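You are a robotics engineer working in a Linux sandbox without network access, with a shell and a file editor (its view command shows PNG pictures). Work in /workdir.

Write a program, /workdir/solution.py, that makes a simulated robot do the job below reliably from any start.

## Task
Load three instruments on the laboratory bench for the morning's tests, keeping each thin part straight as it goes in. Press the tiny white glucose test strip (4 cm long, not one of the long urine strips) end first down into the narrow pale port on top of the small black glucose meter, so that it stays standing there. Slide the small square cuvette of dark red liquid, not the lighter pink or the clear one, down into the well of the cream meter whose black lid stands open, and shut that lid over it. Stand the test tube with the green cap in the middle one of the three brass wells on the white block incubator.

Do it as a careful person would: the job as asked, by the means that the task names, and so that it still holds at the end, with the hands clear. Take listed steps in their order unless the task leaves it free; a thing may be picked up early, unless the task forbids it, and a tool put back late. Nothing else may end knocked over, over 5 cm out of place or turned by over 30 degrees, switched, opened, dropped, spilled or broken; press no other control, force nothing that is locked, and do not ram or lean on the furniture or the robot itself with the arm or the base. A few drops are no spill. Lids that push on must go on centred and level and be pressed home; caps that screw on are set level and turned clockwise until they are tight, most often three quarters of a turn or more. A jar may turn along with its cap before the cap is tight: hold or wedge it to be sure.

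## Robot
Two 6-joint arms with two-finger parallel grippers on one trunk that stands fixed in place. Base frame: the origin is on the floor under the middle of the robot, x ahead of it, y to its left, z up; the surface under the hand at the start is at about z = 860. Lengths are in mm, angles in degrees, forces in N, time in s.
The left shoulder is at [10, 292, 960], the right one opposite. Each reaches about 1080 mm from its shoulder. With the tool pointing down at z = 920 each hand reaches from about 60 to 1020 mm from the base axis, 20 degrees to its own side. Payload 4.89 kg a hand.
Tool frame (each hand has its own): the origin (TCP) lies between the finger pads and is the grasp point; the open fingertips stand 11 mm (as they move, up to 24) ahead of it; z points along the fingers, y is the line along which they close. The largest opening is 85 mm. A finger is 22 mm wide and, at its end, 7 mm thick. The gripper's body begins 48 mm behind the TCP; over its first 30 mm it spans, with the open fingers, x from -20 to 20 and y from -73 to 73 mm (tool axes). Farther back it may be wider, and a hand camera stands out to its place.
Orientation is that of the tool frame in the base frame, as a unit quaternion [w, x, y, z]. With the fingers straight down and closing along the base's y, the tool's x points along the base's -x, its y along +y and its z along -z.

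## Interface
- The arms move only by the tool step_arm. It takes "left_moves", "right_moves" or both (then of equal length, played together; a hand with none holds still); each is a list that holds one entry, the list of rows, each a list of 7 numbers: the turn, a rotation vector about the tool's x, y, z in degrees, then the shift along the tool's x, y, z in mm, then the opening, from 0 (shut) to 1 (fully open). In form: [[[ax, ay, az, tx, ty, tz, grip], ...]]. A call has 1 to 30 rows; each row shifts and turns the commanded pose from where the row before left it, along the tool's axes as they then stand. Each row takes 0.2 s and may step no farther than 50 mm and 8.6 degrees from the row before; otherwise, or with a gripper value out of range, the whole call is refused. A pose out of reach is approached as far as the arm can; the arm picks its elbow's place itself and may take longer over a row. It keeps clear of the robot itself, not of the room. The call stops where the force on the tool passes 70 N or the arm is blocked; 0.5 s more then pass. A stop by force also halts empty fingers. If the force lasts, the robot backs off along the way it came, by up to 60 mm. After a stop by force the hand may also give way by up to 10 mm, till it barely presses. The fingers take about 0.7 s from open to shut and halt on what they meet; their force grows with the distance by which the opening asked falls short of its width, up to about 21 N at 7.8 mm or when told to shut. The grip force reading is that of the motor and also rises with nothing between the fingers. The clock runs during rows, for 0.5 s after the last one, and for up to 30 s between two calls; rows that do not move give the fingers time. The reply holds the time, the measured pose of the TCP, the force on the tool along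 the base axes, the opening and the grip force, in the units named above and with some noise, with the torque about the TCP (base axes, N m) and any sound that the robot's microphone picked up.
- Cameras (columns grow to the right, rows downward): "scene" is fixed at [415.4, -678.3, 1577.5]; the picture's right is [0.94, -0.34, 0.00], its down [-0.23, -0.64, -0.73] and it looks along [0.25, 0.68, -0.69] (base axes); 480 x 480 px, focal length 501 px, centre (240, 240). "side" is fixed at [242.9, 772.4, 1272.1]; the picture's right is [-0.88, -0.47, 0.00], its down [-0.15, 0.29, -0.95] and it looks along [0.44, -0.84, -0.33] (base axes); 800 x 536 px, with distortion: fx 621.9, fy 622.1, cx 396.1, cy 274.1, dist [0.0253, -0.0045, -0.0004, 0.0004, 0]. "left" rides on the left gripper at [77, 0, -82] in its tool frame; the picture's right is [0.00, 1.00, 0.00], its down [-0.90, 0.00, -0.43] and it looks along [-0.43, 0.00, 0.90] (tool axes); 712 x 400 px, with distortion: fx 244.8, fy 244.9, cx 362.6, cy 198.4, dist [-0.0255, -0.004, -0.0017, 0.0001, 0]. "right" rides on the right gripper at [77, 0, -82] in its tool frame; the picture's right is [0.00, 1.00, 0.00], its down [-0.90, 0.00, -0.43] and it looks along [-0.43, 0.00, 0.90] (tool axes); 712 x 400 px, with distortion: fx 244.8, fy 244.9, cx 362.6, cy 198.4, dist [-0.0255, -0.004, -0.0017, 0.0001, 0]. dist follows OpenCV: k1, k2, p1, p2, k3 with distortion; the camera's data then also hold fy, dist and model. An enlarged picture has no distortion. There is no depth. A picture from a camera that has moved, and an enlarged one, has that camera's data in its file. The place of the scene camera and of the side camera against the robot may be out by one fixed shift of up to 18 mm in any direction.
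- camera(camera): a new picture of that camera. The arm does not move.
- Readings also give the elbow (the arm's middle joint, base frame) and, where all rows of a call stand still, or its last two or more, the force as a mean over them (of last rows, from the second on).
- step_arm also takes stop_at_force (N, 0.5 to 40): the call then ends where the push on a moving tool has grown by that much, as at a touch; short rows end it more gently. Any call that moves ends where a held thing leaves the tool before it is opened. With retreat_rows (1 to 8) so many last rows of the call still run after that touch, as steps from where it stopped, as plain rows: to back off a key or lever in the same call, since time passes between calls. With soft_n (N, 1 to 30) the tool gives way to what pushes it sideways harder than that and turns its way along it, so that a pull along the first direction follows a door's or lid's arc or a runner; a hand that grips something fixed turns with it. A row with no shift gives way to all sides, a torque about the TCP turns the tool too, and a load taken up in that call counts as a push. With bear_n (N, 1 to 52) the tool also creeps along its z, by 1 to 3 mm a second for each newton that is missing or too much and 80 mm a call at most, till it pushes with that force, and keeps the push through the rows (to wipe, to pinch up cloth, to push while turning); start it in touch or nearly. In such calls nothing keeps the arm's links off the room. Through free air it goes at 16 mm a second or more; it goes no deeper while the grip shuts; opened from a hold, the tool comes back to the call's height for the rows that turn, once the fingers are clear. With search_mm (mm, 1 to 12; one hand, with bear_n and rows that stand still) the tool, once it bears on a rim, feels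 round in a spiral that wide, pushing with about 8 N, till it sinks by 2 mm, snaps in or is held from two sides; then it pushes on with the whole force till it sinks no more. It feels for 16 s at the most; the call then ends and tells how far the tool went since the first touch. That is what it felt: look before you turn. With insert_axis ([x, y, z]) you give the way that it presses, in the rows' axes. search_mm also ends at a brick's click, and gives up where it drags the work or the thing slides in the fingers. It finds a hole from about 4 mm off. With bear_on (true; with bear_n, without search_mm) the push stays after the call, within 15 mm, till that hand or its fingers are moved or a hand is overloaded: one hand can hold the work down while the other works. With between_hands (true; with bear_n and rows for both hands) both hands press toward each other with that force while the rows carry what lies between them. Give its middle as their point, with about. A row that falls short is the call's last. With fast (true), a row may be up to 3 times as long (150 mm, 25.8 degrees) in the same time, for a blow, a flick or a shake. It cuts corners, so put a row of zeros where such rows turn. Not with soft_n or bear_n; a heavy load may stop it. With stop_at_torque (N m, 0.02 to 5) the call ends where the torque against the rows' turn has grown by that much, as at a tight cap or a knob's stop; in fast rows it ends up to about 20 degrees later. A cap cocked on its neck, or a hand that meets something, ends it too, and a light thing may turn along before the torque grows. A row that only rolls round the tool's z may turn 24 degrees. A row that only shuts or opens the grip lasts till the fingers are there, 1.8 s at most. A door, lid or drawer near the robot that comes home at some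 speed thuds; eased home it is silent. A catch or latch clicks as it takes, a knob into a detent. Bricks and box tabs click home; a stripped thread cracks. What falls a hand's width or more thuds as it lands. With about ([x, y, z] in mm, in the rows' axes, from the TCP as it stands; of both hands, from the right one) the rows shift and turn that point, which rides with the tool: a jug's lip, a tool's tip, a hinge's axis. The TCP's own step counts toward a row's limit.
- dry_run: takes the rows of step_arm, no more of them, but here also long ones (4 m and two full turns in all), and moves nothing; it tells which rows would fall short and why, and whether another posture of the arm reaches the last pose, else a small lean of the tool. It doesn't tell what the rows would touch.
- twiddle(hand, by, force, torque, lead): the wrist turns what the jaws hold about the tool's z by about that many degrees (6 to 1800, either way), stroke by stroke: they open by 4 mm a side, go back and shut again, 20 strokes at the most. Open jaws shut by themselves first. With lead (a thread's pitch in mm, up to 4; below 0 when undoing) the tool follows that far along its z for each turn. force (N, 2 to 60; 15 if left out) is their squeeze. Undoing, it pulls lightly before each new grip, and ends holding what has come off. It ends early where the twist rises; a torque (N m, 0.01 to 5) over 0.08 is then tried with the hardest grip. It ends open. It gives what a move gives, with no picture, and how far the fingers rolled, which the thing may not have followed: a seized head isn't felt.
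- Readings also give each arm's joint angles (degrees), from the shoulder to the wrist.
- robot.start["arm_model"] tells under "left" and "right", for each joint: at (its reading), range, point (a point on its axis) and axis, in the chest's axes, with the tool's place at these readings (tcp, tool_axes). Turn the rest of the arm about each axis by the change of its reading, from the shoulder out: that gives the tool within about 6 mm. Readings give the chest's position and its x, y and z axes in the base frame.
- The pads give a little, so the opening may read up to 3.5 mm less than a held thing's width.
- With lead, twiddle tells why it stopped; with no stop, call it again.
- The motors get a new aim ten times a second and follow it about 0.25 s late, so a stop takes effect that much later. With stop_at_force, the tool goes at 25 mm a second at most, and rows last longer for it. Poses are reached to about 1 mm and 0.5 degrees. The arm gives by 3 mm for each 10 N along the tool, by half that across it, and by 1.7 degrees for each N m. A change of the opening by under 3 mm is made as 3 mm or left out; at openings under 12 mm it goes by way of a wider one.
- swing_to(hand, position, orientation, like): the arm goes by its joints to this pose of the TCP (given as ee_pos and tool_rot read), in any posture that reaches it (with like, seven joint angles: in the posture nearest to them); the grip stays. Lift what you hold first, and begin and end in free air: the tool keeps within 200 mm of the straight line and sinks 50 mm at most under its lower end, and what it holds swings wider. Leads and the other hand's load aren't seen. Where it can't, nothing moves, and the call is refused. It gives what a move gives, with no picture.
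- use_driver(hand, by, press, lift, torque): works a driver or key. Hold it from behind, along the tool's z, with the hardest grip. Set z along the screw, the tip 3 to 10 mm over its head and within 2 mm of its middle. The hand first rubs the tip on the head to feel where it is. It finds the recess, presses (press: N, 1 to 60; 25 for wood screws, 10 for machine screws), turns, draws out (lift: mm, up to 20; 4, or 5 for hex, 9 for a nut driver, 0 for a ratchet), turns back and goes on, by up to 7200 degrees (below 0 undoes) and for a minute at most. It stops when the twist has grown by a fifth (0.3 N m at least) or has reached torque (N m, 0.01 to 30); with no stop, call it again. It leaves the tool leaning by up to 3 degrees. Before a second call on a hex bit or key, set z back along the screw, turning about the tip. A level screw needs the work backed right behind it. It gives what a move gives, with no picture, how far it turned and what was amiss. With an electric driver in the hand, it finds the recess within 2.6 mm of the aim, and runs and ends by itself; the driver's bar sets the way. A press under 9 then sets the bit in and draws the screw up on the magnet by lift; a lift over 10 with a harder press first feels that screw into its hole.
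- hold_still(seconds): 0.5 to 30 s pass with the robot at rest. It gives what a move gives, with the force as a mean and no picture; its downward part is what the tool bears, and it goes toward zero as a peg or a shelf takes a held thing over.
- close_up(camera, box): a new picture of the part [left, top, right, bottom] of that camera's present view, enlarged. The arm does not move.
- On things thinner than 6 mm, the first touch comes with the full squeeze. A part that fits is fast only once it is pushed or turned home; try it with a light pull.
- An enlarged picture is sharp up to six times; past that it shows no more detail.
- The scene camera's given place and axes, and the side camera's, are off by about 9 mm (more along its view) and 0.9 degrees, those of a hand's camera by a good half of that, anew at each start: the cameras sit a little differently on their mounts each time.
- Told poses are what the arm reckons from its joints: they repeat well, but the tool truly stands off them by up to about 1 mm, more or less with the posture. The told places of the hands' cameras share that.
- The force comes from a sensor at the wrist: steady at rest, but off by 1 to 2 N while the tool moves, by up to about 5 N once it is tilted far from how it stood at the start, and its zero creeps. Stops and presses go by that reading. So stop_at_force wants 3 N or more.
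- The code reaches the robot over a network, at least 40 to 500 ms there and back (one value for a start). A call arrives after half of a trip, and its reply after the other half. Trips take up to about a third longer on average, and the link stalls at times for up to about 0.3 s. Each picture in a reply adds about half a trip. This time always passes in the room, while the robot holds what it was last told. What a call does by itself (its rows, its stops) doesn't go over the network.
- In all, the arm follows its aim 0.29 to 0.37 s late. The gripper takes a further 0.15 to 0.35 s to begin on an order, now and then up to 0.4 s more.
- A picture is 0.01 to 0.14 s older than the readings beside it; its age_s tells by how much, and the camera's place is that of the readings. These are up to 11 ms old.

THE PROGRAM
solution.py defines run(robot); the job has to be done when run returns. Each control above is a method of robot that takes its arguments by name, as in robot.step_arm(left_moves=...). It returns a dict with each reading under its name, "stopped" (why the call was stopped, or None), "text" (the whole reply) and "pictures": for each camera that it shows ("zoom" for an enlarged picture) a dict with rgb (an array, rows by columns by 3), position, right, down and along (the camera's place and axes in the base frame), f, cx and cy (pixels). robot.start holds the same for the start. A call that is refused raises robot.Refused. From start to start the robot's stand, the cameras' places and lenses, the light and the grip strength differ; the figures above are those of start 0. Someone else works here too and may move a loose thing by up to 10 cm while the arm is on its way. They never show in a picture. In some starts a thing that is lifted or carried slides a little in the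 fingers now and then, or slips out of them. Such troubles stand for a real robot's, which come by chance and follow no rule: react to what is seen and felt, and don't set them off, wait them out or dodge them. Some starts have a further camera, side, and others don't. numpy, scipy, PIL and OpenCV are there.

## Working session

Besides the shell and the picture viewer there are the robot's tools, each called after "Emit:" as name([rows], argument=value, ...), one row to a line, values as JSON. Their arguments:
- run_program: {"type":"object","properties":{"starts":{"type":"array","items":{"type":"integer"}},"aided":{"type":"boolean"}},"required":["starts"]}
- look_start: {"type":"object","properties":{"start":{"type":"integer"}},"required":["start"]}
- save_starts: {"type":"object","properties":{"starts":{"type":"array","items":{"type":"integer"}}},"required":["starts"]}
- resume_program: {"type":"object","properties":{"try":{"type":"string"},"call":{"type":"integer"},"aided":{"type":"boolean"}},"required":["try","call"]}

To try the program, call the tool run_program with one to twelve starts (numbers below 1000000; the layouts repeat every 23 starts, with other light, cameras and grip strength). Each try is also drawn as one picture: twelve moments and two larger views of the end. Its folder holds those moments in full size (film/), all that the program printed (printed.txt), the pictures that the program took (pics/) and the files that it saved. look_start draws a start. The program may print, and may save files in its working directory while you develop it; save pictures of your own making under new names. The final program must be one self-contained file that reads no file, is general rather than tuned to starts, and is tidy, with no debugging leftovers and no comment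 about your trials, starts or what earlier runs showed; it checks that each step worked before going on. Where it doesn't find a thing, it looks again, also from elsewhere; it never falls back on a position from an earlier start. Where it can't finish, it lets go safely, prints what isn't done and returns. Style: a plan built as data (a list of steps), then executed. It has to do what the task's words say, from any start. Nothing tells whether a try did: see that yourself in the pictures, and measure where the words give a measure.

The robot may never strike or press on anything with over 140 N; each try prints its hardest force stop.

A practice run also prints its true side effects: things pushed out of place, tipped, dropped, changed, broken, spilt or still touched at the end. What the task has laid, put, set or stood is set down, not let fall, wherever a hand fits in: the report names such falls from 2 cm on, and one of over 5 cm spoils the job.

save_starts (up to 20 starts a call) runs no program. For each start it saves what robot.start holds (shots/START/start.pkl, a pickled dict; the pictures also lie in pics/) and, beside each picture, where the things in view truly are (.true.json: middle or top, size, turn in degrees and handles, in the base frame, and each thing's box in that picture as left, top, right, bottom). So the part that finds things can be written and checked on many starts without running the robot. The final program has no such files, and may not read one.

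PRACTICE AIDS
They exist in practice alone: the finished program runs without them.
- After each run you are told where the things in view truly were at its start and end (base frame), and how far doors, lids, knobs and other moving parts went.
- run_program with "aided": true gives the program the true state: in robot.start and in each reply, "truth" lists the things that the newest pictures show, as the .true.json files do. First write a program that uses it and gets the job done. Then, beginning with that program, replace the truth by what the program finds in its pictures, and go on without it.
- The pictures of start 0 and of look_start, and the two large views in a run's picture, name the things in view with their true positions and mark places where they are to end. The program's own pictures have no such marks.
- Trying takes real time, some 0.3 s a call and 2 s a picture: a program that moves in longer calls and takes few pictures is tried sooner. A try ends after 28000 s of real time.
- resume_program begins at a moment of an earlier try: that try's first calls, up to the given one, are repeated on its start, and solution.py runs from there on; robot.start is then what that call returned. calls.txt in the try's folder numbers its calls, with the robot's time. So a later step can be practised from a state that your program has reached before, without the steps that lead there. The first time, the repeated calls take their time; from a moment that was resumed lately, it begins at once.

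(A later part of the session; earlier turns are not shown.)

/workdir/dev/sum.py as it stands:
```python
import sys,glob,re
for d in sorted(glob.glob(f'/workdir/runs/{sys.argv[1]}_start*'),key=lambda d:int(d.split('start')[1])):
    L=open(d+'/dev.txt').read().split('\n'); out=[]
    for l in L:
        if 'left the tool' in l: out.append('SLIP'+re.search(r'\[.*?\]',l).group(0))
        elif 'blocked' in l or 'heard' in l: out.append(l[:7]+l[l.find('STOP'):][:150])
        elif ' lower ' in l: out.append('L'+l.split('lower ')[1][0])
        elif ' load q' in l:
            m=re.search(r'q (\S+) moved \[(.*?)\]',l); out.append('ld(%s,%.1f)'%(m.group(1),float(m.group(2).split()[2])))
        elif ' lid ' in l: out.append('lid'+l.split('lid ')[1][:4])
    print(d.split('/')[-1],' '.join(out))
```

Emit:
run_program(starts=[10,11,12,13,14,15], aided=true)

```text
start 10: the program ran to its end; ended at 212 s after 163 calls; force stops 0; side effects: none; picture: runs/013_start10/film.png
truly, at the start (base frame, mm): glucose strip middle [640.0, -430.0, 884.0], turned -90.0 degrees; glucose meter strip port top [560.0, -470.0, 920.0], turned -90.0 degrees; sample cuvette middle [560.0, -110.0, 888.0], turned -90.0 degrees; haemoglobin meter cuvette well top [855.0, -130.0, 932.0], turned -90.0 degrees; haemoglobin meter lid middle [936.0, -130.0, 977.0], turned to 95.0 degrees (shut 0.0, open 95.0); reagent tube middle [550.0, 400.0, 915.0], turned -90.0 degrees; block incubator middle well top [855.0, 100.0, 948.0], turned -90.0 degrees; blood tube middle [530.0, 150.0, 915.0], turned -90.0 degrees; blood tube middle [530.0, 230.0, 915.0], turned -90.0 degrees; blood tube middle [570.0, 190.0, 915.0], turned -90.0 degrees; blood tube middle [570.0, 110.0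, 915.0], turned -90.0 degrees; sample rack middle [550.0, 170.0, 885.0], turned -90.0 degrees; centrifuge timer dial middle [658.0, 294.0, 932.0], turned to 0.0 degrees (shut 0.0, open 120.0); spore test vial middle [550.0, 360.0, 899.0], turned -90.0 degrees; control cuvette middle [560.0, -150.0, 888.0], turned -90.0 degrees; sponge middle [550.0, -280.0, 876.0]
truly, at the end (base frame, mm): glucose strip middle [559.0, -470.0, 940.0], turned -90.0 degrees; glucose meter strip port top [560.0, -470.0, 920.0], turned -90.0 degrees; sample cuvette middle [850.0, -130.0, 955.0], turned -90.0 degrees; haemoglobin meter cuvette well top [849.0, -130.0, 932.0], turned -90.0 degrees; haemoglobin meter lid middle [844.0, -130.0, 966.0], turned to -0.0 degrees (shut 0.0, open 95.0); reagent tube middle [855.0, 100.0, 998.0], turned -94.0 degrees; block incubator middle well top [855.0, 100.0, 948.0], turned -90.0 degrees; blood tube middle [530.0, 230.0, 915.0], turned -90.0 degrees; blood tube middle [530.0, 150.0, 915.0], turned -90.0 degrees; blood tube middle [570.0, 190.0, 915.0], turned -90.0 degrees; spore test vial middle [550.0, 360.0, 899.0], turned -90.0 degrees; sponge middle [550.0, -280.0, 876.0]; balance tube middle [550.0, 440.0, 915.0], turned -90.0 degrees; sample rack middle [550.0, 170.0, 885.0], turned -90.0 degrees; work rack middle [550.0, 380.0, 880.0], turned -90.0 degrees; control cuvette middle [560.0, -150.0, 888.0], turned -90.0 degrees
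truly, parts that move: haemoglobin meter lid turns from 0 (shut) to 95 (open) degrees: 95 at the start, -0 to 95 on the way, -0 at the end; centrifuge timer dial turns from 0 (shut) to 120 (open) degrees: 0 at the start, 0 to 0 on the way, 0 at the end; label printer print key slides from 0 (shut) to 2 (open) mm: -0 at the start, -0 to -0 on the way, -0 at the end; label printer power switch turns from 0 (shut) to 24 (open) degrees: -0 at the start, -0 to -0 on the way, -0 at the end; urine strip reader power switch turns from 0 (shut) to 24 (open) degrees: -0 at the start, -0 to -0 on the way, -0 at the end; urine strip reader start key slides from 0 (shut) to 2 (open) mm: -0 at the start, -0 to -0 on the way, -0 at the end; haemoglobin meter zero key slides from 0 (shut) to 2 (open) mm: -0 at the start, -0 to -0 on the way, -0 at the end; haemoglobin meter read key slides from 0 (shut) to 2 (open) mm: -0 at the start, -0 to -0 on the way, -0 at the end
All three instruments are loaded and the lid is shut.

start 11: the program ran to its end; ended at 225 s after 164 calls; force stops 0; side effects: none; picture: runs/013_start11/film.png
truly, at the start (base frame, mm): glucose strip middle [640.0, -380.0, 884.0], turned -90.0 degrees; glucose meter strip port top [560.0, -420.0, 920.0], turned -90.0 degrees; sample cuvette middle [560.0, -60.0, 888.0], turned -90.0 degrees; haemoglobin meter cuvette well top [855.0, -80.0, 932.0], turned -90.0 degrees; haemoglobin meter lid middle [936.0, -80.0, 977.0], turned to 95.0 degrees (shut 0.0, open 95.0); reagent tube middle [550.0, 450.0, 915.0], turned -90.0 degrees; block incubator middle well top [855.0, 150.0, 948.0], turned -90.0 degrees; sealed specimen pot middle [848.0, -327.0, 1357.0], turned -85.0 degrees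; glucose meter middle [545.0, -420.0, 897.0], turned -90.0 degrees; sealed specimen pot middle [848.0, -415.0, 1357.0], turned -99.0 degrees; sealed specimen pot middle [848.0, -241.0, 1357.0], turned -86.0 degrees; blood tube middle [530.0, 200.0, 915.0], turned -90.0 degrees; dropper cap middle [550.0, -510.0, 911.0], turned -90.0 degrees; sponge middle [550.0, -230.0, 876.0]; strip canister middle [840.0, -165.0, 1382.0], turned -88.0 degrees; label printer print key middle [750.0, -350.0, 937.0], slid to -0.0 (shut 0.0, open 2.0)
truly, at the end (base frame, mm): glucose strip middle [560.0, -420.0, 940.0], turned -90.0 degrees; glucose meter strip port top [560.0, -420.0, 920.0], turned -90.0 degrees; sample cuvette middle [855.0, -80.0, 955.0], turned -90.0 degrees; haemoglobin meter cuvette well top [855.0, -80.0, 932.0], turned -90.0 degrees; haemoglobin meter lid middle [850.0, -80.0, 966.0], turned to -0.0 degrees (shut 0.0, open 95.0); reagent tube middle [855.0, 149.0, 998.0], turned -84.0 degrees; block incubator middle well top [855.0, 150.0, 948.0], turned -90.0 degrees; blood tube middle [530.0, 280.0, 915.0], turned -90.0 degrees; blood tube middle [530.0, 200.0, 915.0], turned -90.0 degrees; blood tube middle [570.0, 240.0, 915.0], turned -90.0 degrees; sample rack middle [550.0, 220.0, 885.0], turned -90.0 degrees; blood tube middle [570.0, 160.0, 915.0], turned -90.0 degrees; sponge middle [550.0, -230.0, 876.0]; spore test vial middle [550.0, 410.0, 899.0], turned -90.0 degrees; glucose meter middle [545.0, -420.0, 897.0], turned -90.0 degrees; work rack middle [550.0, 430.0, 880.0], turned -90.0 degrees
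truly, parts that move: haemoglobin meter lid turns from 0 (shut) to 95 (open) degrees: 95 at the start, -0 to 95 on the way, -0 at the end; label printer print key slides from 0 (shut) to 2 (open) mm: -0 at the start, -0 to -0 on the way, -0 at the end; label printer power switch turns from 0 (shut) to 24 (open) degrees: -0 at the start, -0 to -0 on the way, -0 at the end; urine strip reader power switch turns from 0 (shut) to 24 (open) degrees: -0 at the start, -0 to -0 on the way, -0 at the end; urine strip reader start key slides from 0 (shut) to 2 (open) mm: -0 at the start, -0 to -0 on the way, -0 at the end; haemoglobin meter read key slides from 0 (shut) to 2 (open) mm: -0 at the start, -0 to -0 on the way, -0 at the end; haemoglobin meter zero key slides from 0 (shut) to 2 (open) mm: -0 at the start, -0 to -0 on the way, -0 at the end; haemoglobin meter power switch turns from 0 (shut) to 24 (open) degrees: -0 at the start, -0 to -0 on the way, -0 at the end
All three instruments are loaded and the lid is shut.

start 12: the program ran to its end; ended at 224 s after 152 calls; force stops 0; side effects: none; picture: runs/013_start12/film.png
truly, at the start (base frame, mm): glucose strip middle [690.0, -380.0, 884.0], turned -90.0 degrees; glucose meter strip port top [610.0, -420.0, 920.0], turned -90.0 degrees; sample cuvette middle [610.0, -60.0, 888.0], turned -90.0 degrees; haemoglobin meter cuvette well top [905.0, -80.0, 932.0], turned -90.0 degrees; haemoglobin meter lid middle [986.0, -80.0, 977.0], turned to 95.0 degrees (shut 0.0, open 95.0); reagent tube middle [600.0, 450.0, 915.0], turned -90.0 degrees; block incubator middle well top [905.0, 150.0, 948.0], turned -90.0 degrees; blood tube middle [580.0, 200.0, 915.0], turned -90.0 degrees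; sponge middle [600.0, -230.0, 876.0]; blood tube middle [620.0, 160.0, 915.0], turned -90.0 degrees; blood tube middle [580.0, 280.0, 915.0], turned -90.0 degrees; blood tube middle [620.0, 240.0, 915.0], turned -90.0 degrees; glucose meter middle [595.0, -420.0, 897.0], turned -90.0 degrees; control cuvette middle [610.0, -100.0, 888.0], turned -90.0 degrees; sample rack middle [600.0, 220.0, 885.0], turned -90.0 degrees; dropper cap middle [600.0, -510.0, 911.0], turned -90.0 degrees
truly, at the end (base frame, mm): glucose strip middle [610.0, -420.0, 940.0], turned -90.0 degrees; glucose meter strip port top [610.0, -420.0, 920.0], turned -90.0 degrees; sample cuvette middle [905.0, -80.0, 955.0], turned -90.0 degrees; haemoglobin meter cuvette well top [905.0, -80.0, 932.0], turned -90.0 degrees; haemoglobin meter lid middle [900.0, -80.0, 966.0], turned to -0.0 degrees (shut 0.0, open 95.0); reagent tube middle [905.0, 149.0, 998.0], turned -90.0 degrees; block incubator middle well top [905.0, 150.0, 948.0], turned -90.0 degrees; blood tube middle [580.0, 280.0, 915.0], turned -90.0 degrees; blood tube middle [580.0, 200.0, 915.0], turned -90.0 degrees; blood tube middle [620.0, 240.0, 915.0], turned -90.0 degrees; sample rack middle [600.0, 220.0, 885.0], turned -90.0 degrees; blood tube middle [620.0, 160.0, 915.0], turned -90.0 degrees; sponge middle [600.0, -230.0, 876.0]; spore test vial middle [600.0, 410.0, 899.0], turned -90.0 degrees; glucose meter middle [595.0, -420.0, 897.0], turned -90.0 degrees; work rack middle [600.0, 430.0, 880.0], turned -90.0 degrees
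truly, parts that move: haemoglobin meter lid turns from 0 (shut) to 95 (open) degrees: 95 at the start, -0 to 95 on the way, -0 at the end; label printer power switch turns from 0 (shut) to 24 (open) degrees: -0 at the start, -0 to -0 on the way, -0 at the end; label printer print key slides from 0 (shut) to 2 (open) mm: -0 at the start, -0 to -0 on the way, -0 at the end; urine strip reader power switch turns from 0 (shut) to 24 (open) degrees: -0 at the start, -0 to -0 on the way, -0 at the end; urine strip reader start key slides from 0 (shut) to 2 (open) mm: -0 at the start, -0 to -0 on the way, -0 at the end; haemoglobin meter read key slides from 0 (shut) to 2 (open) mm: -0 at the start, -0 to -0 on the way, -0 at the end; haemoglobin meter zero key slides from 0 (shut) to 2 (open) mm: -0 at the start, -0 to -0 on the way, -0 at the end; haemoglobin meter power switch turns from 0 (shut) to 24 (open) degrees: -0 at the start, -0 to -0 on the way, -0 at the end
All three instruments are loaded and the lid is shut.

start 13: the program ran to its end; ended at 261 s after 163 calls; force stops 0; side effects: none; picture: runs/013_start13/film.png
truly, at the start (base frame, mm): glucose strip middle [640.0, -430.0, 884.0], turned -90.0 degrees; glucose meter strip port top [560.0, -470.0, 920.0], turned -90.0 degrees; sample cuvette middle [560.0, -110.0, 888.0], turned -90.0 degrees; haemoglobin meter cuvette well top [855.0, -130.0, 932.0], turned -90.0 degrees; haemoglobin meter lid middle [936.0, -130.0, 977.0], turned to 95.0 degrees (shut 0.0, open 95.0); reagent tube middle [550.0, 400.0, 915.0], turned -90.0 degrees; block incubator middle well top [855.0, 100.0, 948.0], turned -90.0 degrees; blood tube middle [530.0, 150.0, 915.0], turned -90.0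 degrees; blood tube middle [570.0, 110.0, 915.0], turned -90.0 degrees; blood tube middle [570.0, 190.0, 915.0], turned -90.0 degrees; blood tube middle [530.0, 230.0, 915.0], turned -90.0 degrees; sample rack middle [550.0, 170.0, 885.0], turned -90.0 degrees; sealed specimen pot middle [848.0, -377.0, 1357.0], turned -85.0 degrees; sealed specimen pot middle [848.0, -465.0, 1357.0], turned -99.0 degrees; glucose meter middle [545.0, -470.0, 897.0], turned -90.0 degrees; blank cuvette middle [560.0, -70.0, 888.0], turned -90.0 degrees
truly, at the end (base frame, mm): glucose strip middle [560.0, -470.0, 940.0], turned -90.0 degrees; glucose meter strip port top [560.0, -470.0, 920.0], turned -90.0 degrees; sample cuvette middle [855.0, -131.0, 955.0], turned -90.0 degrees; haemoglobin meter cuvette well top [855.0, -131.0, 932.0], turned -90.0 degrees; haemoglobin meter lid middle [850.0, -131.0, 966.0], turned to -0.0 degrees (shut 0.0, open 95.0); reagent tube middle [855.0, 99.0, 998.0], turned -88.0 degrees; block incubator middle well top [855.0, 100.0, 948.0], turned -90.0 degrees; blood tube middle [530.0, 230.0, 915.0], turned -90.0 degrees; blood tube middle [530.0, 150.0, 915.0], turned -90.0 degrees; blood tube middle [570.0, 190.0, 915.0], turned -90.0 degrees; spore test vial middle [550.0, 360.0, 899.0], turned -90.0 degrees; sponge middle [550.0, -280.0, 876.0]; balance tube middle [550.0, 440.0, 915.0], turned -90.0 degrees; sample rack middle [550.0, 170.0, 885.0], turned -90.0 degrees; work rack middle [550.0, 380.0, 880.0], turned -90.0 degrees; blood tube middle [570.0, 110.0, 915.0], turned -90.0 degrees
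truly, parts that move: haemoglobin meter lid turns from 0 (shut) to 95 (open) degrees: 95 at the start, -0 to 95 on the way, -0 at the end; label printer print key slides from 0 (shut) to 2 (open) mm: -0 at the start, -0 to -0 on the way, -0 at the end; label printer power switch turns from 0 (shut) to 24 (open) degrees: -0 at the start, -0 to -0 on the way, -0 at the end; urine strip reader power switch turns from 0 (shut) to 24 (open) degrees: -0 at the start, -0 to -0 on the way, -0 at the end; urine strip reader start key slides from 0 (shut) to 2 (open) mm: -0 at the start, -0 to -0 on the way, -0 at the end; haemoglobin meter zero key slides from 0 (shut) to 2 (open) mm: -0 at the start, -0 to -0 on the way, -0 at the end; haemoglobin meter read key slides from 0 (shut) to 2 (open) mm: -0 at the start, -0 to -0 on the way, -0 at the end; haemoglobin meter power switch turns from 0 (shut) to 24 (open) degrees: -0 at the start, -0 to -0 on the way, -0 at the end
Setback: the dark red cuvette slipped out of the fingers.
All three instruments are loaded and the lid is shut.

start 14: the program ran to its end; ended at 209 s after 157 calls; force stops 0; side effects: none; picture: runs/013_start14/film.png
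truly, at the start (base frame, mm): glucose strip middle [640.0, -380.0, 884.0], turned -90.0 degrees; glucose meter strip port top [560.0, -420.0, 920.0], turned -90.0 degrees; sample cuvette middle [560.0, -60.0, 888.0], turned -90.0 degrees; haemoglobin meter cuvette well top [855.0, -80.0, 932.0], turned -90.0 degrees; haemoglobin meter lid middle [936.0, -80.0, 977.0], turned to 95.0 degrees (shut 0.0, open 95.0); reagent tube middle [550.0, 450.0, 915.0], turned -90.0 degrees; block incubator middle well top [855.0, 150.0, 948.0], turned -90.0 degrees; blood tube middle [530.0, 200.0, 915.0], turned -90.0 degrees; blood tube middle [570.0, 160.0, 915.0], turned -90.0 degrees; blood tube middle [570.0, 240.0, 915.0], turned -90.0 degrees; blood tube middle [530.0, 280.0, 915.0], turned -90.0 degrees; sponge middle [550.0, -230.0, 876.0]; sealed specimen pot middle [848.0, -241.0, 1357.0], turned -86.0 degrees; sample rack middle [550.0, 220.0, 885.0], turned -90.0 degrees; strip canister middle [840.0, -165.0, 1382.0], turned -88.0 degrees; control cuvette middle [560.0, -100.0, 888.0], turned -90.0 degrees
truly, at the end (base frame, mm): glucose strip middle [560.0, -420.0, 940.0], turned -90.0 degrees; glucose meter strip port top [560.0, -420.0, 920.0], turned -90.0 degrees; sample cuvette middle [855.0, -80.0, 955.0], turned -90.0 degrees; haemoglobin meter cuvette well top [855.0, -80.0, 932.0], turned -90.0 degrees; haemoglobin meter lid middle [850.0, -80.0, 966.0], turned to -0.0 degrees (shut 0.0, open 95.0); reagent tube middle [855.0, 150.0, 998.0], turned -72.0 degrees; block incubator middle well top [855.0, 150.0, 948.0], turned -90.0 degrees; blood tube middle [530.0, 280.0, 915.0], turned -90.0 degrees; blood tube middle [530.0, 200.0, 915.0],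 turned -90.0 degrees; blood tube middle [570.0, 240.0, 915.0], turned -90.0 degrees; sample rack middle [550.0, 220.0, 885.0], turned -90.0 degrees; blood tube middle [570.0, 160.0, 915.0], turned -90.0 degrees; sponge middle [550.0, -230.0, 876.0]; spore test vial middle [550.0, 410.0, 899.0], turned -90.0 degrees; glucose meter middle [545.0, -420.0, 897.0], turned -90.0 degrees; work rack middle [550.0, 430.0, 880.0], turned -90.0 degrees
truly, parts that move: haemoglobin meter lid turns from 0 (shut) to 95 (open) degrees: 95 at the start, -0 to 95 on the way, -0 at the end; label printer power switch turns from 0 (shut) to 24 (open) degrees: -0 at the start, -0 to -0 on the way, -0 at the end; label printer print key slides from 0 (shut) to 2 (open) mm: -0 at the start, -0 to -0 on the way, -0 at the end; urine strip reader power switch turns from 0 (shut) to 24 (open) degrees: -0 at the start, -0 to -0 on the way, -0 at the end; urine strip reader start key slides from 0 (shut) to 2 (open) mm: -0 at the start, -0 to -0 on the way, -0 at the end; haemoglobin meter read key slides from 0 (shut) to 2 (open) mm: -0 at the start, -0 to -0 on the way, -0 at the end; haemoglobin meter zero key slides from 0 (shut) to 2 (open) mm: -0 at the start, -0 to -0 on the way, -0 at the end; haemoglobin meter power switch turns from 0 (shut) to 24 (open) degrees: -0 at the start, -0 to -0 on the way, -0 at the end
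All three instruments are loaded and the lid is shut.

start 15: the program ran to its end; ended at 207 s after 151 calls; force stops 0; side effects: none; picture: runs/013_start15/film.png
truly, at the start (base frame, mm): glucose strip middle [640.0, -380.0, 884.0], turned -90.0 degrees; glucose meter strip port top [560.0, -420.0, 920.0], turned -90.0 degrees; sample cuvette middle [560.0, -60.0, 888.0], turned -90.0 degrees; haemoglobin meter cuvette well top [855.0, -80.0, 932.0], turned -90.0 degrees; haemoglobin meter lid middle [936.0, -80.0, 977.0], turned to 95.0 degrees (shut 0.0, open 95.0); reagent tube middle [550.0, 450.0, 915.0], turned -90.0 degrees; block incubator middle well top [855.0, 150.0, 948.0], turned -90.0 degrees; blood tube middle [530.0, 200.0, 915.0], turned -90.0 degrees; blood tube middle [570.0, 160.0, 915.0], turned -90.0 degrees; blood tube middle [570.0, 240.0, 915.0], turned -90.0 degrees; blood tube middle [530.0, 280.0, 915.0], turned -90.0 degrees; sample rack middle [550.0, 220.0, 885.0], turned -90.0 degrees; blank cuvette middle [560.0, -20.0, 888.0], turned -90.0 degrees; cuvette stand middle [560.0, -60.0, 870.0], turned -90.0 degrees; block incubator heat dial middle [718.0, 108.0, 919.0], turned to 0.0 degrees (shut 0.0, open 90.0); control cuvette middle [560.0, -100.0, 888.0], turned -90.0 degrees
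truly, at the end (base frame, mm): glucose strip middle [561.0, -420.0, 940.0], turned -90.0 degrees; glucose meter strip port top [560.0, -420.0, 920.0], turned -90.0 degrees; sample cuvette middle [855.0, -80.0, 955.0], turned -90.0 degrees; haemoglobin meter cuvette well top [855.0, -80.0, 932.0], turned -90.0 degrees; haemoglobin meter lid middle [850.0, -80.0, 966.0], turned to -0.0 degrees (shut 0.0, open 95.0); reagent tube middle [856.0, 149.0, 998.0], turned -71.0 degrees; block incubator middle well top [855.0, 150.0, 948.0], turned -90.0 degrees; blood tube middle [530.0, 280.0, 915.0], turned -90.0 degrees; blood tube middle [530.0, 200.0, 915.0], turned -90.0 degrees; blood tube middle [570.0, 240.0, 915.0], turned -90.0 degrees; sample rack middle [550.0, 220.0, 885.0], turned -90.0 degrees; blood tube middle [570.0, 160.0, 915.0], turned -90.0 degrees; sponge middle [550.0, -230.0, 876.0]; spore test vial middle [550.0, 410.0, 899.0], turned -90.0 degrees; glucose meter middle [545.0, -420.0, 897.0], turned -90.0 degrees; work rack middle [550.0, 430.0, 880.0], turned -90.0 degrees
truly, parts that move: haemoglobin meter lid turns from 0 (shut) to 95 (open) degrees: 95 at the start, -0 to 95 on the way, -0 at the end; block incubator heat dial turns from 0 (shut) to 90 (open) degrees: 0 at the start, 0 to 0 on the way, 0 at the end; centrifuge timer dial turns from 0 (shut) to 120 (open) degrees: 0 at the start, 0 to 0 on the way, 0 at the end; label printer power switch turns from 0 (shut) to 24 (open) degrees: -0 at the start, -0 to -0 on the way, -0 at the end; label printer print key slides from 0 (shut) to 2 (open) mm: -0 at the start, -0 to -0 on the way, -0 at the end; urine strip reader power switch turns from 0 (shut) to 24 (open) degrees: -0 at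 the start, -0 to -0 on the way, -0 at the end; urine strip reader start key slides from 0 (shut) to 2 (open) mm: -0 at the start, -0 to -0 on the way, -0 at the end; haemoglobin meter read key slides from 0 (shut) to 2 (open) mm: -0 at the start, -0 to -0 on the way, -0 at the end
All three instruments are loaded and the lid is shut.
```

```bash
cd /workdir && python3 dev/sum.py 013; grep -n "shut_lid\|go 4\b" runs/013_start10/trace.txt | grep -i "35}\|12}" | cut -c1-170; cat runs/013_start13/dev.txt | cut -c1-190 | sed -n 14,45p
```

```text
013_start10 ld(1.00,0.3) LT ld(0.98,-0.3) LT lid98.8 lid-2.0 ld(0.97,-0.2) LT
013_start11 ld(1.00,2.4) LF ld(0.94,0.0) LF ld(0.94,0.0) LT ld(0.89,-0.7) LT lid94.0 lid-0.1 ld(0.90,-0.1) LT
013_start12 ld(1.00,0.3) LT ld(0.96,-0.8) LT lid93.2 lid-0.2 ld(0.97,0.1) LT
013_start13 ld(1.00,-0.9) LT SLIP[554.0, -109.9, 962.1] ld(0.97,-0.6) LT lid93.4 lid-0.1 ld(0.97,0.1) LT
013_start14 ld(1.00,2.0) LF ld(1.00,0.0) LT ld(0.95,-0.5) LT lid93.9 lid-0.2 ld(0.97,-0.2) LT
013_start15 ld(1.00,-0.2) LT ld(0.98,-1.9) LT lid94.4 lid-0.1 ld(0.71,-1.1) LT
69: 128.3 106 go 4 aim [ 932.57 -130.98 1051.61] off [ 0.53 -0.12  0.09] [ 0.21 -0.26  0.03] F [0.4, -0.7, -0.7] open 43.9 {'stop_at_force': 35}
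70: 129.8 107 go 4 aim [ 915.29 -130.94 1057.63] off [ 0.81  0.04 -0.43] [ 0.21 -0.31  0.03] F [0.0, -1.9, -1.1] open 43.9 {'stop_at_force': 35}
71: 131.3 108 go 4 aim [ 897.27 -130.9  1060.79] off [ 0.33  0.1  -0.69] [ 0.1  -0.05  0.08] F [0.6, -2.0, -2.2] open 43.9 {'stop_at_force': 35}
72: 132.8 109 go 4 aim [ 878.98 -130.86 1061.  ] off [ 1.02 -0.14 -1.1 ] [-0.   -0.05  0.12] F [0.9, -1.5, -5.4] open 43.9 {'stop_at_force': 35}
73: 134.3 110 go 4 aim [ 860.89 -130.82 1058.25] off [ 1.31 -0.18 -0.95] [-0.   -0.16  0.12] F [1.8, -2.0, -7.3] open 43.9 {'stop_at_force': 35}
74: 135.8 111 go 4 aim [ 843.48 -130.78 1052.62] off [ 1.12 -0.02 -0.72] [-0.   -0.16  0.12] F [2.5, -1.7, -7.1] open 43.9 {'stop_at_force': 35}
75: 137.3 112 go 4 aim [ 827.21 -130.74 1044.26] off [ 1.79 -0.36 -0.86] [ 0.1  -0.26  0.08] F [3.8, -3.0, -6.6] open 43.9 {'stop_at_force': 35}
76: 138.8 113 go 4 aim [ 812.5  -130.71 1033.38] off [ 1.8  -0.09 -0.28] [ 0.25 -0.41  0.14] F [5.0, -2.4, -6.3] open 43.9 {'stop_at_force': 35}
77: 140.2 114 go 4 aim [ 799.74 -130.68 1020.27] off [ 1.86 -0.02  0.53] [ 0.1  -0.41  0.08] F [5.4, -2.1, -5.8] open 43.9 {'stop_at_force': 35}
78: 141.7 115 go 4 aim [ 789.26 -130.66 1005.27] off [ 1.14 -0.04  0.13] [-0.   -0.26  0.12] F [3.0, -1.9, -3.1] open 43.9 {'stop_at_force': 35}
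79: 144.9 116 shut_lid 24 aim [ 782.28 -130.64  991.14] off [ 6.52 -0.06 12.56] [ 0.25 -0.41  0.14] F [1.5, -1.1, -1.8] open 43.9 {'stop_at_force': 12}
  81.4 #11 locate er's well 2 OK q 0.88 like [1. 1.] err [ 0.   -0.54 -0.14] yaw 0.1
  83.8 #12 locate er's well 3 OK q 0.90 like [1. 1. 1.] err [-0.12 -0.39 -0.07] yaw -0.0
  89.8 #13 search d cuvette 1 OK q 1.00 like [1.] err [ 0.25 -0.75  0.  ] yaw -0.4
  94.3 #14 locate d cuvette 1 OK q 1.00 like [1.] err [-0.73 -0.34  1.76] yaw -0.1
  96.7 #15 locate d cuvette 2 OK q 1.00 like [1. 1.] err [ 0.05 -0.27  0.84] yaw -0.0
 106.0    call 72 STOP stopped in row 7 (right hand): the held thing left the tool; the commanded pose is now the measured one [554.0, -109.9, 962.1] [0.1, -1.2, -0.1] 0.0 []
 113.1 #16 locate d cuvette 1 OK q 1.00 like [1.] err [-0.67 -0.39  1.99] yaw -0.1
 115.6 #17 locate d cuvette 2 OK q 1.00 like [1. 1.] err [ 0.63 -0.35  0.43] yaw -0.1
 130.1 #18 approac er's well 1 OK q 1.00 like [1.] err [-0.02 -0.49 -0.07] yaw 0.1
 130.1 #19 load q 0.97 moved [-0.47  0.19 -0.61  0.06  0.46 -0.  ] err [0.09 0.08 0.05] tilt 1 open 12.8
 136.3 lower True [-0.18 -0.07 12.7 ]
 139.3    call 93 STOP stopped in row 10 (right hand): the force on the tool changed by as much as was asked; the commanded pose now  [848.6, -130.6, 982.1] [-0.2, -1.2, 0.5] 12.8 []
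 142.9 #20 confirm d cuvette 1 OK q 0.99 like [1.] err [0.08 0.35 1.05] yaw -0.2
 146.9 #21 approac er's well 1 OK q 1.00 like [1.] err [-0.13 -0.35 -0.07] yaw 0.0
 150.4 #22 lid 93.49889362469825
 186.7 #23 lid -0.17832941415698308
 196.9 #24 search rass well 1 OK q 0.99 like [1.] err [2.07 0.21 0.52] yaw -0.1
 199.9 #25 locate rass well 1 OK q 0.99 like [1.] err [0.77 0.14 1.48] yaw 0.1
 203.3 #26 locate rass well 2 OK q 0.97 like [1. 1.] err [1.15 0.23 1.22] yaw 0.1
 211.2 #27 search pped tube 1 OK q 1.00 like [1.] err [1.17 0.36 0.07] yaw -3.1
 215.3 #28 locate pped tube 1 OK q 1.00 like [1.] err [-0.17 -0.48  1.67] yaw -0.2
 217.8 #29 locate pped tube 2 OK q 0.84 like [1. 1.] err [ 1.04  0.22 -0.07] yaw -2.2
 222.2 #30 locate pped tube 3 OK q 0.78 like [1. 1. 1.] err [0.95 0.27 0.11] yaw -1.6
 240.6 #31 approac rass well 1 OK q 0.96 like [1.] err [1.   0.05 1.22] yaw 0.0
 240.6 #32 load q 0.97 moved [ 0.07  0.1   0.11  0.   -0.42  0.  ] err [1.06 0.32 0.96] tilt 0 open 15.7
 247.1 lower True [-0.4 -0.4 30.1]
 251.9    call 158 STOP stopped in row 20 (left hand): the force on the tool changed by as much as was asked; the commanded pose now l [850.1, 100.2, 1044.7] [1.7, -1.1, 3.1] 15.7 []
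 255.5 #33 confirm pped tube 1 OK q 1.00 like [1.] err [0.27 0.93 0.93] yaw -0.4
```

```bash
cd /workdir && cat runs/013_start10/dev.txt | cut -c1-250; sed -n 62,68p runs/013_start10/trace.txt | cut -c1-170;  sed -n 79,84p runs/013_start10/trace.txt | cut -c1-170; grep -n "^116\|^ *116" runs/013_start10/calls.txt | cut -c1-400
```

```text
  12.8 #0 search er's port 1 OK q 1.00 like [1.] err [ 0.49 -0.61  0.02] yaw -0.1
  18.1 #1 locate er's port 1 OK q 1.00 like [1.] err [-0.1  -1.46 -0.38] yaw -0.0
  19.9 #2 locate er's port 2 OK q 0.99 like [1. 1.] err [-0.08 -1.46 -0.39] yaw -0.1
  26.6 #3 search ose strip 1 OK q 1.00 like [1.] err [ 0.55 -0.92 -0.  ] yaw 1.9
  31.6 #4 locate ose strip 1 OK q 1.00 like [1.] err [ 0.4  -1.58 -1.44] yaw -0.0
  34.6 #5 locate ose strip 2 OK q 1.00 like [1. 1.] err [ 0.   -1.59 -0.74] yaw -0.2
  45.0 #6 approac er's port 1 OK q 0.99 like [1.] err [ 0.12 -1.67 -0.39] yaw -0.3
  45.0 #7 load q 1.00 moved [ 0.1   0.    0.35 -0.    0.   -0.  ] err [ 0.03 -1.43  0.05] tilt 0 open 1.7
  50.4 lower True [ 0.04 -0.09  6.44]
  52.4    call 43 STOP stopped in row 7 (right hand): the force on the tool changed by as much as was asked; the commanded pose now l [559.6, -471.1, 962.9] [0.0, 0.0, 0.8] 1.7 []
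  55.7 #8 confirm ose strip 1 OK q 1.00 like [1.] err [ 0.51 -1.43 -0.29] yaw -0.6
  61.4 #9 search er's well 1 OK q 1.00 like [1.] err [ 1.61 -1.15  0.11] yaw -0.0
  64.5 #10 locate er's well 1 OK q 0.90 like [1.] err [ 3.02  0.38 -1.16] yaw -0.0
  66.6 #11 locate er's well 2 no q 0.52 like [1. 1.] err [ 0.85 -0.93  0.36] yaw -0.5
  71.2 #12 search er's well 1 OK q 1.00 like [1.] err [ 1.54 -1.02  0.07] yaw -0.2
  76.2 #13 locate er's well 1 OK q 0.90 like [1.] err [ 2.95  0.64 -1.53] yaw -0.1
  78.1 #14 locate er's well 2 OK q 0.88 like [1. 1.] err [ 0.69 -0.83  0.62] yaw -0.1
  79.9 #15 locate er's well 3 OK q 0.87 like [1. 1. 1.] err [ 0.63 -0.79  0.57] yaw -0.1
  84.8 #16 search d cuvette 1 OK q 1.00 like [1.] err [ 1.42 -0.77  0.  ] yaw -0.0
  88.2 #17 locate d cuvette 1 OK q 1.00 like [1.] err [ 0.47 -0.49  1.66] yaw 0.1
  90.2 #18 locate d cuvette 2 OK q 1.00 like [1. 1.] err [ 1.27 -0.42  0.75] yaw -0.1
 102.5 #19 approac er's well 1 OK q 1.00 like [1.] err [ 0.45 -0.93  0.57] yaw -0.1
 102.5 #20 load q 0.98 moved [-0.33  0.18 -0.31  0.13  0.17 -0.  ] err [ 0.52 -0.89  0.46] tilt 1 open 12.9
 107.6 lower True [-0.01  0.58 13.51]
 110.2    call 93 STOP stopped in row 10 (right hand): the force on the tool changed by as much as was asked; the commanded pose now  [849.2, -130.6, 982.5] [-0.6, -0.5, 0.0] 12.9 []
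 113.6 #21 confirm d cuvette 1 OK q 1.00 like [1.] err [-0.63 -0.82  1.69] yaw -0.1
 116.8 #22 approac er's well 1 OK q 1.00 like [1.] err [ 0.02 -0.75  0.57] yaw -0.1
 119.7 #23 lid 98.85601286122193
 144.9    call 116 STOP stopped in row 13 (right hand): the force on the tool changed by as much as was asked; the commanded pose now  [788.8, -130.7, 1003.7] [1.5, -1.1, -1.8] 43.9 []
 149.2 #24 lid -2.010237900155068
 158.1 #25 search rass well 1 OK q 0.98 like [1.] err [-1.63  0.24 -0.72] yaw 0.0
 160.3 #26 locate rass well 1 OK q 0.99 like [1.] err [-0.96 -0.17 -0.59] yaw -0.2
 162.9 #27 locate rass well 2 OK q 0.96 like [1. 1.] err [-0.9  -0.29 -0.65] yaw -0.2
 169.7 #28 search pped tube 1 OK q 1.00 like [1.] err [-1.54 -0.41  0.05] yaw 2.7
 172.8 #29 locate pped tube 1 OK q 1.00 like [1.] err [-2.01 -1.    0.84] yaw 4.1
 174.9 #30 locate pped tube 2 OK q 0.91 like [1. 1.] err [-0.82 -0.27 -0.72] yaw 3.4
 178.1 #31 locate pped tube 3 OK q 0.92 like [1. 1. 1.] err [-0.65 -0.24 -1.11] yaw 3.6
 193.7 #32 approac rass well 1 OK q 0.97 like [1.] err [-0.61 -0.36 -0.65] yaw -0.1
 193.7 #33 load q 0.97 moved [ 0.06 -0.07 -0.22 -0.02 -0.36  0.  ] err [-0.88 -0.12 -1.16] tilt 0 open 15.5
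 199.0 lower True [ 0.49 -0.08 30.  ]
 203.6    call 158 STOP stopped in row 20 (left hand): the force on the tool changed by as much as was asked; the commanded pose now l [848.2, 100.1, 1042.7] [-0.5, 0.7, 1.7] 15.5 []
 207.0 #34 confirm pped tube 1 OK q 1.00 like [1.] err [-1.41 -0.19 -1.05] yaw -0.1
 115.5 97 shut_lid 2 aim [ 849.72 -131.02 1016.88] off [ 0.18 -0.18 -0.08] [-0.14 -0.01 -0.13] F [-0.3, -1.0, -1.3] open 64.0 {}
 116.8 98 go 3 aim [ 849.54 -130.85 1021.97] off [ 0.36 -0.25  0.03] [-0.2  -0.02 -0.19] F [-0.5, -0.8, -0.9] open 64.0 {}
 118.0 100 go 1 aim [ 849.72 -130.97 1060.58] off [ 0.28 -0.03 -0.18] [-0.14  0.1  -0.13] F [-0.2, -1.3, -1.5] open 64.0 {}
 119.7 101 go 5 aim [ 770.28 -130.62 1060.58] off [-0.38  0.22  0.32] [-0.05  0.2   0.02] F [-0.7, -1.7, -1.2] open 64.0 {}
 122.7 103 go 4 aim [ 930.06 -130.97 1059.6 ] off [ 0.34  0.17 -0.3 ] [ 0.27 -0.01 -0.12] F [0.3, -1.6, -1.6] open 64.0 {}
 124.6 104 go 6 aim [ 948.64 -131.01 1042.87] off [ 0.06 -0.09  0.43] [ 0.16 -0.16 -0.07] F [-0.6, -1.7, -1.1] open 64.0 {'stop_at_force': 5}
 126.8 105 shut_lid 2 aim [ 948.67 -131.06 1043.09] off [0.13 0.06 0.31] [ 0.11 -0.11 -0.05] F [-0.9, -2.2, -1.0] open 43.9 {}
 144.9 116 shut_lid 24 aim [ 782.28 -130.64  991.14] off [ 6.52 -0.06 12.56] [ 0.25 -0.41  0.14] F [1.5, -1.1, -1.8] open 43.9 {'stop_at_force': 12}
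 146.8 117 shut_lid 2 aim [ 788.8 -130.7 1003.7] off [0.6 0.1 0.6] [ 0.25 -0.26  0.14] F [-0.4, -1.6, -1.2] open 64.4 {}
 147.9 118 go 2 aim [ 766.51 -130.65 1023.77] off [ 0.29  0.05 -0.67] [ 0.1  -0.26  0.08] F [-0.2, -1.6, -1.6] open 64.4 {}
 149.2 119 go 3 aim [ 770.28 -130.62 1060.58] off [-0.68 -0.08  0.22] [ 0.04 -0.01  0.23] F [-0.5, -1.5, -1.4] open 64.4 {}
 151.8 121 go 3 aim [ 650.   -130.66 1060.69] off [ 0.8   0.86 -0.79] [ 0.03 -0.05  0.16] F [-0.3, -1.5, -1.3] open 64.4 {}
 154.3 122 go 9 aim [ 400. -280. 1150.] off [-0.2  0.5 -0.2] [-0.11  0.11  0.11] F [0.3, 0.2, -0.4] open 64.4 {}
116:116 144.9 s step_arm
```

```bash
cd /workdir && sed -n 1,22p runs/013_start11/dev.txt | cut -c1-220; echo; sed -n 1,16p runs/013_start14/dev.txt | cut -c1-220
```

```text
  12.1 #0 search er's port 1 OK q 1.00 like [1.] err [ 0.55 -1.17  0.  ] yaw 0.0
  17.5 #1 locate er's port 1 OK q 1.00 like [1.] err [ 0.02 -0.86 -0.3 ] yaw 0.1
  19.4 #2 locate er's port 2 OK q 0.93 like [1. 1.] err [ 0.05 -0.9   0.22] yaw 0.2
  26.3 #3 search ose strip 1 OK q 1.00 like [1.] err [ 0.41 -1.26 -0.  ] yaw 1.7
  31.4 #4 locate ose strip 1 OK q 1.00 like [1.] err [ 1.15 -0.7  -2.51] yaw 0.9
  35.5 #5 locate ose strip 2 OK q 0.85 like [1. 1.] err [ 0.47 -0.77 -1.34] yaw 1.1
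  47.4 #6 approac er's port 1 OK q 0.99 like [1.] err [ 0.04 -1.11  0.22] yaw 0.1
  47.4 #7 load q 1.00 moved [ 0.03 -0.    2.37  0.    0.   -0.  ] err [ 0.55 -0.35  0.88] tilt 0 open 1.6
  52.5    call 41 STOP stopped in row 4 (right hand): the force on the tool changed by as much as was asked; the commanded pose now l [559.6, -421.3, 976.2] [-1.3, 1.0, 1.0] 1.6 []
  52.5 lower False [-0.59 -0.36 14.72]
  55.5 #8 approac er's port 1 OK q 0.99 like [1.] err [ 0.16 -0.89  0.22] yaw 0.2
  55.5 #9 load q 0.94 moved [ 0.01  0.    0.01  0.   -0.   -0.  ] err [ 0.34 -0.74  0.02] tilt 0 open 1.6
  60.6    call 48 STOP stopped in row 5 (right hand): the force on the tool changed by as much as was asked; the commanded pose now l [560.5, -420.7, 976.2] [-0.5, 0.6, 0.6] 1.6 []
  60.6 lower False [ 0.58 -0.19 14.01]
  63.5 #10 approac er's port 1 OK q 1.00 like [1.] err [ 0.08 -0.95  0.22] yaw 0.2
  63.5 #11 load q 0.94 moved [-0.01 -0.    0.01  0.   -0.    0.  ] err [ 0.65 -0.71 -0.12] tilt 0 open 1.6
  69.4 lower True [0.25 0.08 7.12]
  71.3    call 56 STOP stopped in row 7 (right hand): the force on the tool changed by as much as was asked; the commanded pose now l [559.8, -420.4, 962.4] [-0.9, 1.1, 1.6] 1.6 []
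  75.3 #12 confirm ose strip 1 OK q 0.89 like [1.] err [ 0.62 -0.81 -0.39] yaw 0.0
  81.3 #13 search er's well 1 OK q 0.91 like [1.] err [ 1.44 -0.83 -0.03] yaw 0.2
  84.8 #14 locate er's well 1 OK q 0.95 like [1.] err [ 0.11 -1.41  0.83] yaw 0.3
  86.8 #15 locate er's well 2 OK q 0.89 like [1. 1.] err [ 0.28 -1.28  0.57] yaw 0.2

  11.9 #0 search er's port 1 OK q 1.00 like [1.] err [-1.8  -0.23 -0.02] yaw -0.4
  17.1 #1 locate er's port 1 OK q 0.99 like [1.] err [-1.45 -0.33 -1.45] yaw -0.1
  18.8 #2 locate er's port 2 OK q 0.99 like [1. 1.] err [-1.6  -0.35 -0.9 ] yaw -0.1
  25.3 #3 search ose strip 1 OK q 1.00 like [1.] err [-2.28 -0.66 -0.  ] yaw 0.7
  30.2 #4 locate ose strip 1 OK q 1.00 like [1.] err [-1.93 -0.65 -1.89] yaw -0.1
  35.0 #5 locate ose strip 2 OK q 0.81 like [1. 1.] err [-1.36 -0.65 -2.96] yaw -0.7
  45.3 #6 approac er's port 1 OK q 0.98 like [1.] err [-1.43 -0.47 -0.9 ] yaw 0.0
  45.3 #7 load q 1.00 moved [-0.1  -0.    2.03  0.   -0.    0.  ] err [-0.9  -0.41 -1.48] tilt 0 open 1.6
  50.4    call 41 STOP stopped in row 5 (right hand): the force on the tool changed by as much as was asked; the commanded pose now l [558.1, -420.5, 974.9] [-0.1, -0.4, 0.6] 1.6 []
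  50.4 lower False [-0.54  0.26 13.83]
  53.2 #8 approac er's port 1 OK q 0.99 like [1.] err [-1.88 -0.57 -0.9 ] yaw -0.0
  53.2 #9 load q 1.00 moved [ 0.01  0.    0.01 -0.   -0.   -0.  ] err [-1.52 -0.28 -1.13] tilt 0 open 1.6
  58.7 lower True [0.03 0.17 7.4 ]
  60.7    call 49 STOP stopped in row 7 (right hand): the force on the tool changed by as much as was asked; the commanded pose now l [558.7, -420.6, 961.1] [0.0, 0.0, 1.3] 1.6 []
  64.3 #10 confirm ose strip 1 OK q 0.95 like [1.] err [-1.6  -0.4  -1.44] yaw -0.1
  70.0 #11 search er's well 1 OK q 0.88 like [1.] err [-2.02 -1.64 -0.05] yaw -0.1
```

```bash
cd /workdir && cat dev/fits.py; python3 dev/fits.py 2 1 013_start10:23,24,13,11
```

```text
from lib import *
# fits.py run cols scale idx...
TH={t.name:t for t in(STRIP,PORT,CUVETTE,WELL,TUBE,BRASS_WELL)}
ims=[]
for a in sys.argv[3:]:
    run,idx=a.split(':'); F=pickle.load(open(f'/workdir/runs/{run}/fits.pkl','rb'))
    for i in idx.split(','):
        e=F[int(i)]; tag=e['tag']
        if tag in TH: parts,pr=TH[tag].parts,TH[tag].core+TH[tag].surroundings
        elif tag=='lid': parts,pr=LID,()
        elif tag.startswith('load'): parts,pr={STRIP.name:STRIP_GRIP,CUVETTE.name:CUVETTE_GRIP,TUBE.name:TUBE_GRIP}[tag[5:]].parts,()
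        else: parts,pr=e.get('parts',[]),e.get('probes',())
        for raw,pl in e['views']:
            v=View(raw,pl); im=draw(v,parts,e['pose'],probes=pr); cv2.putText(im,'#%s '%i+' '.join('%.2f'%agreement(v,p,apply(e['pose'],p.points)) for p in pr),(5,22),0,.7,(0,0,255),2); ims.append(im)
mont(ims,'/workdir/pics/m.png',int(sys.argv[1]),float(sys.argv[2]))
```

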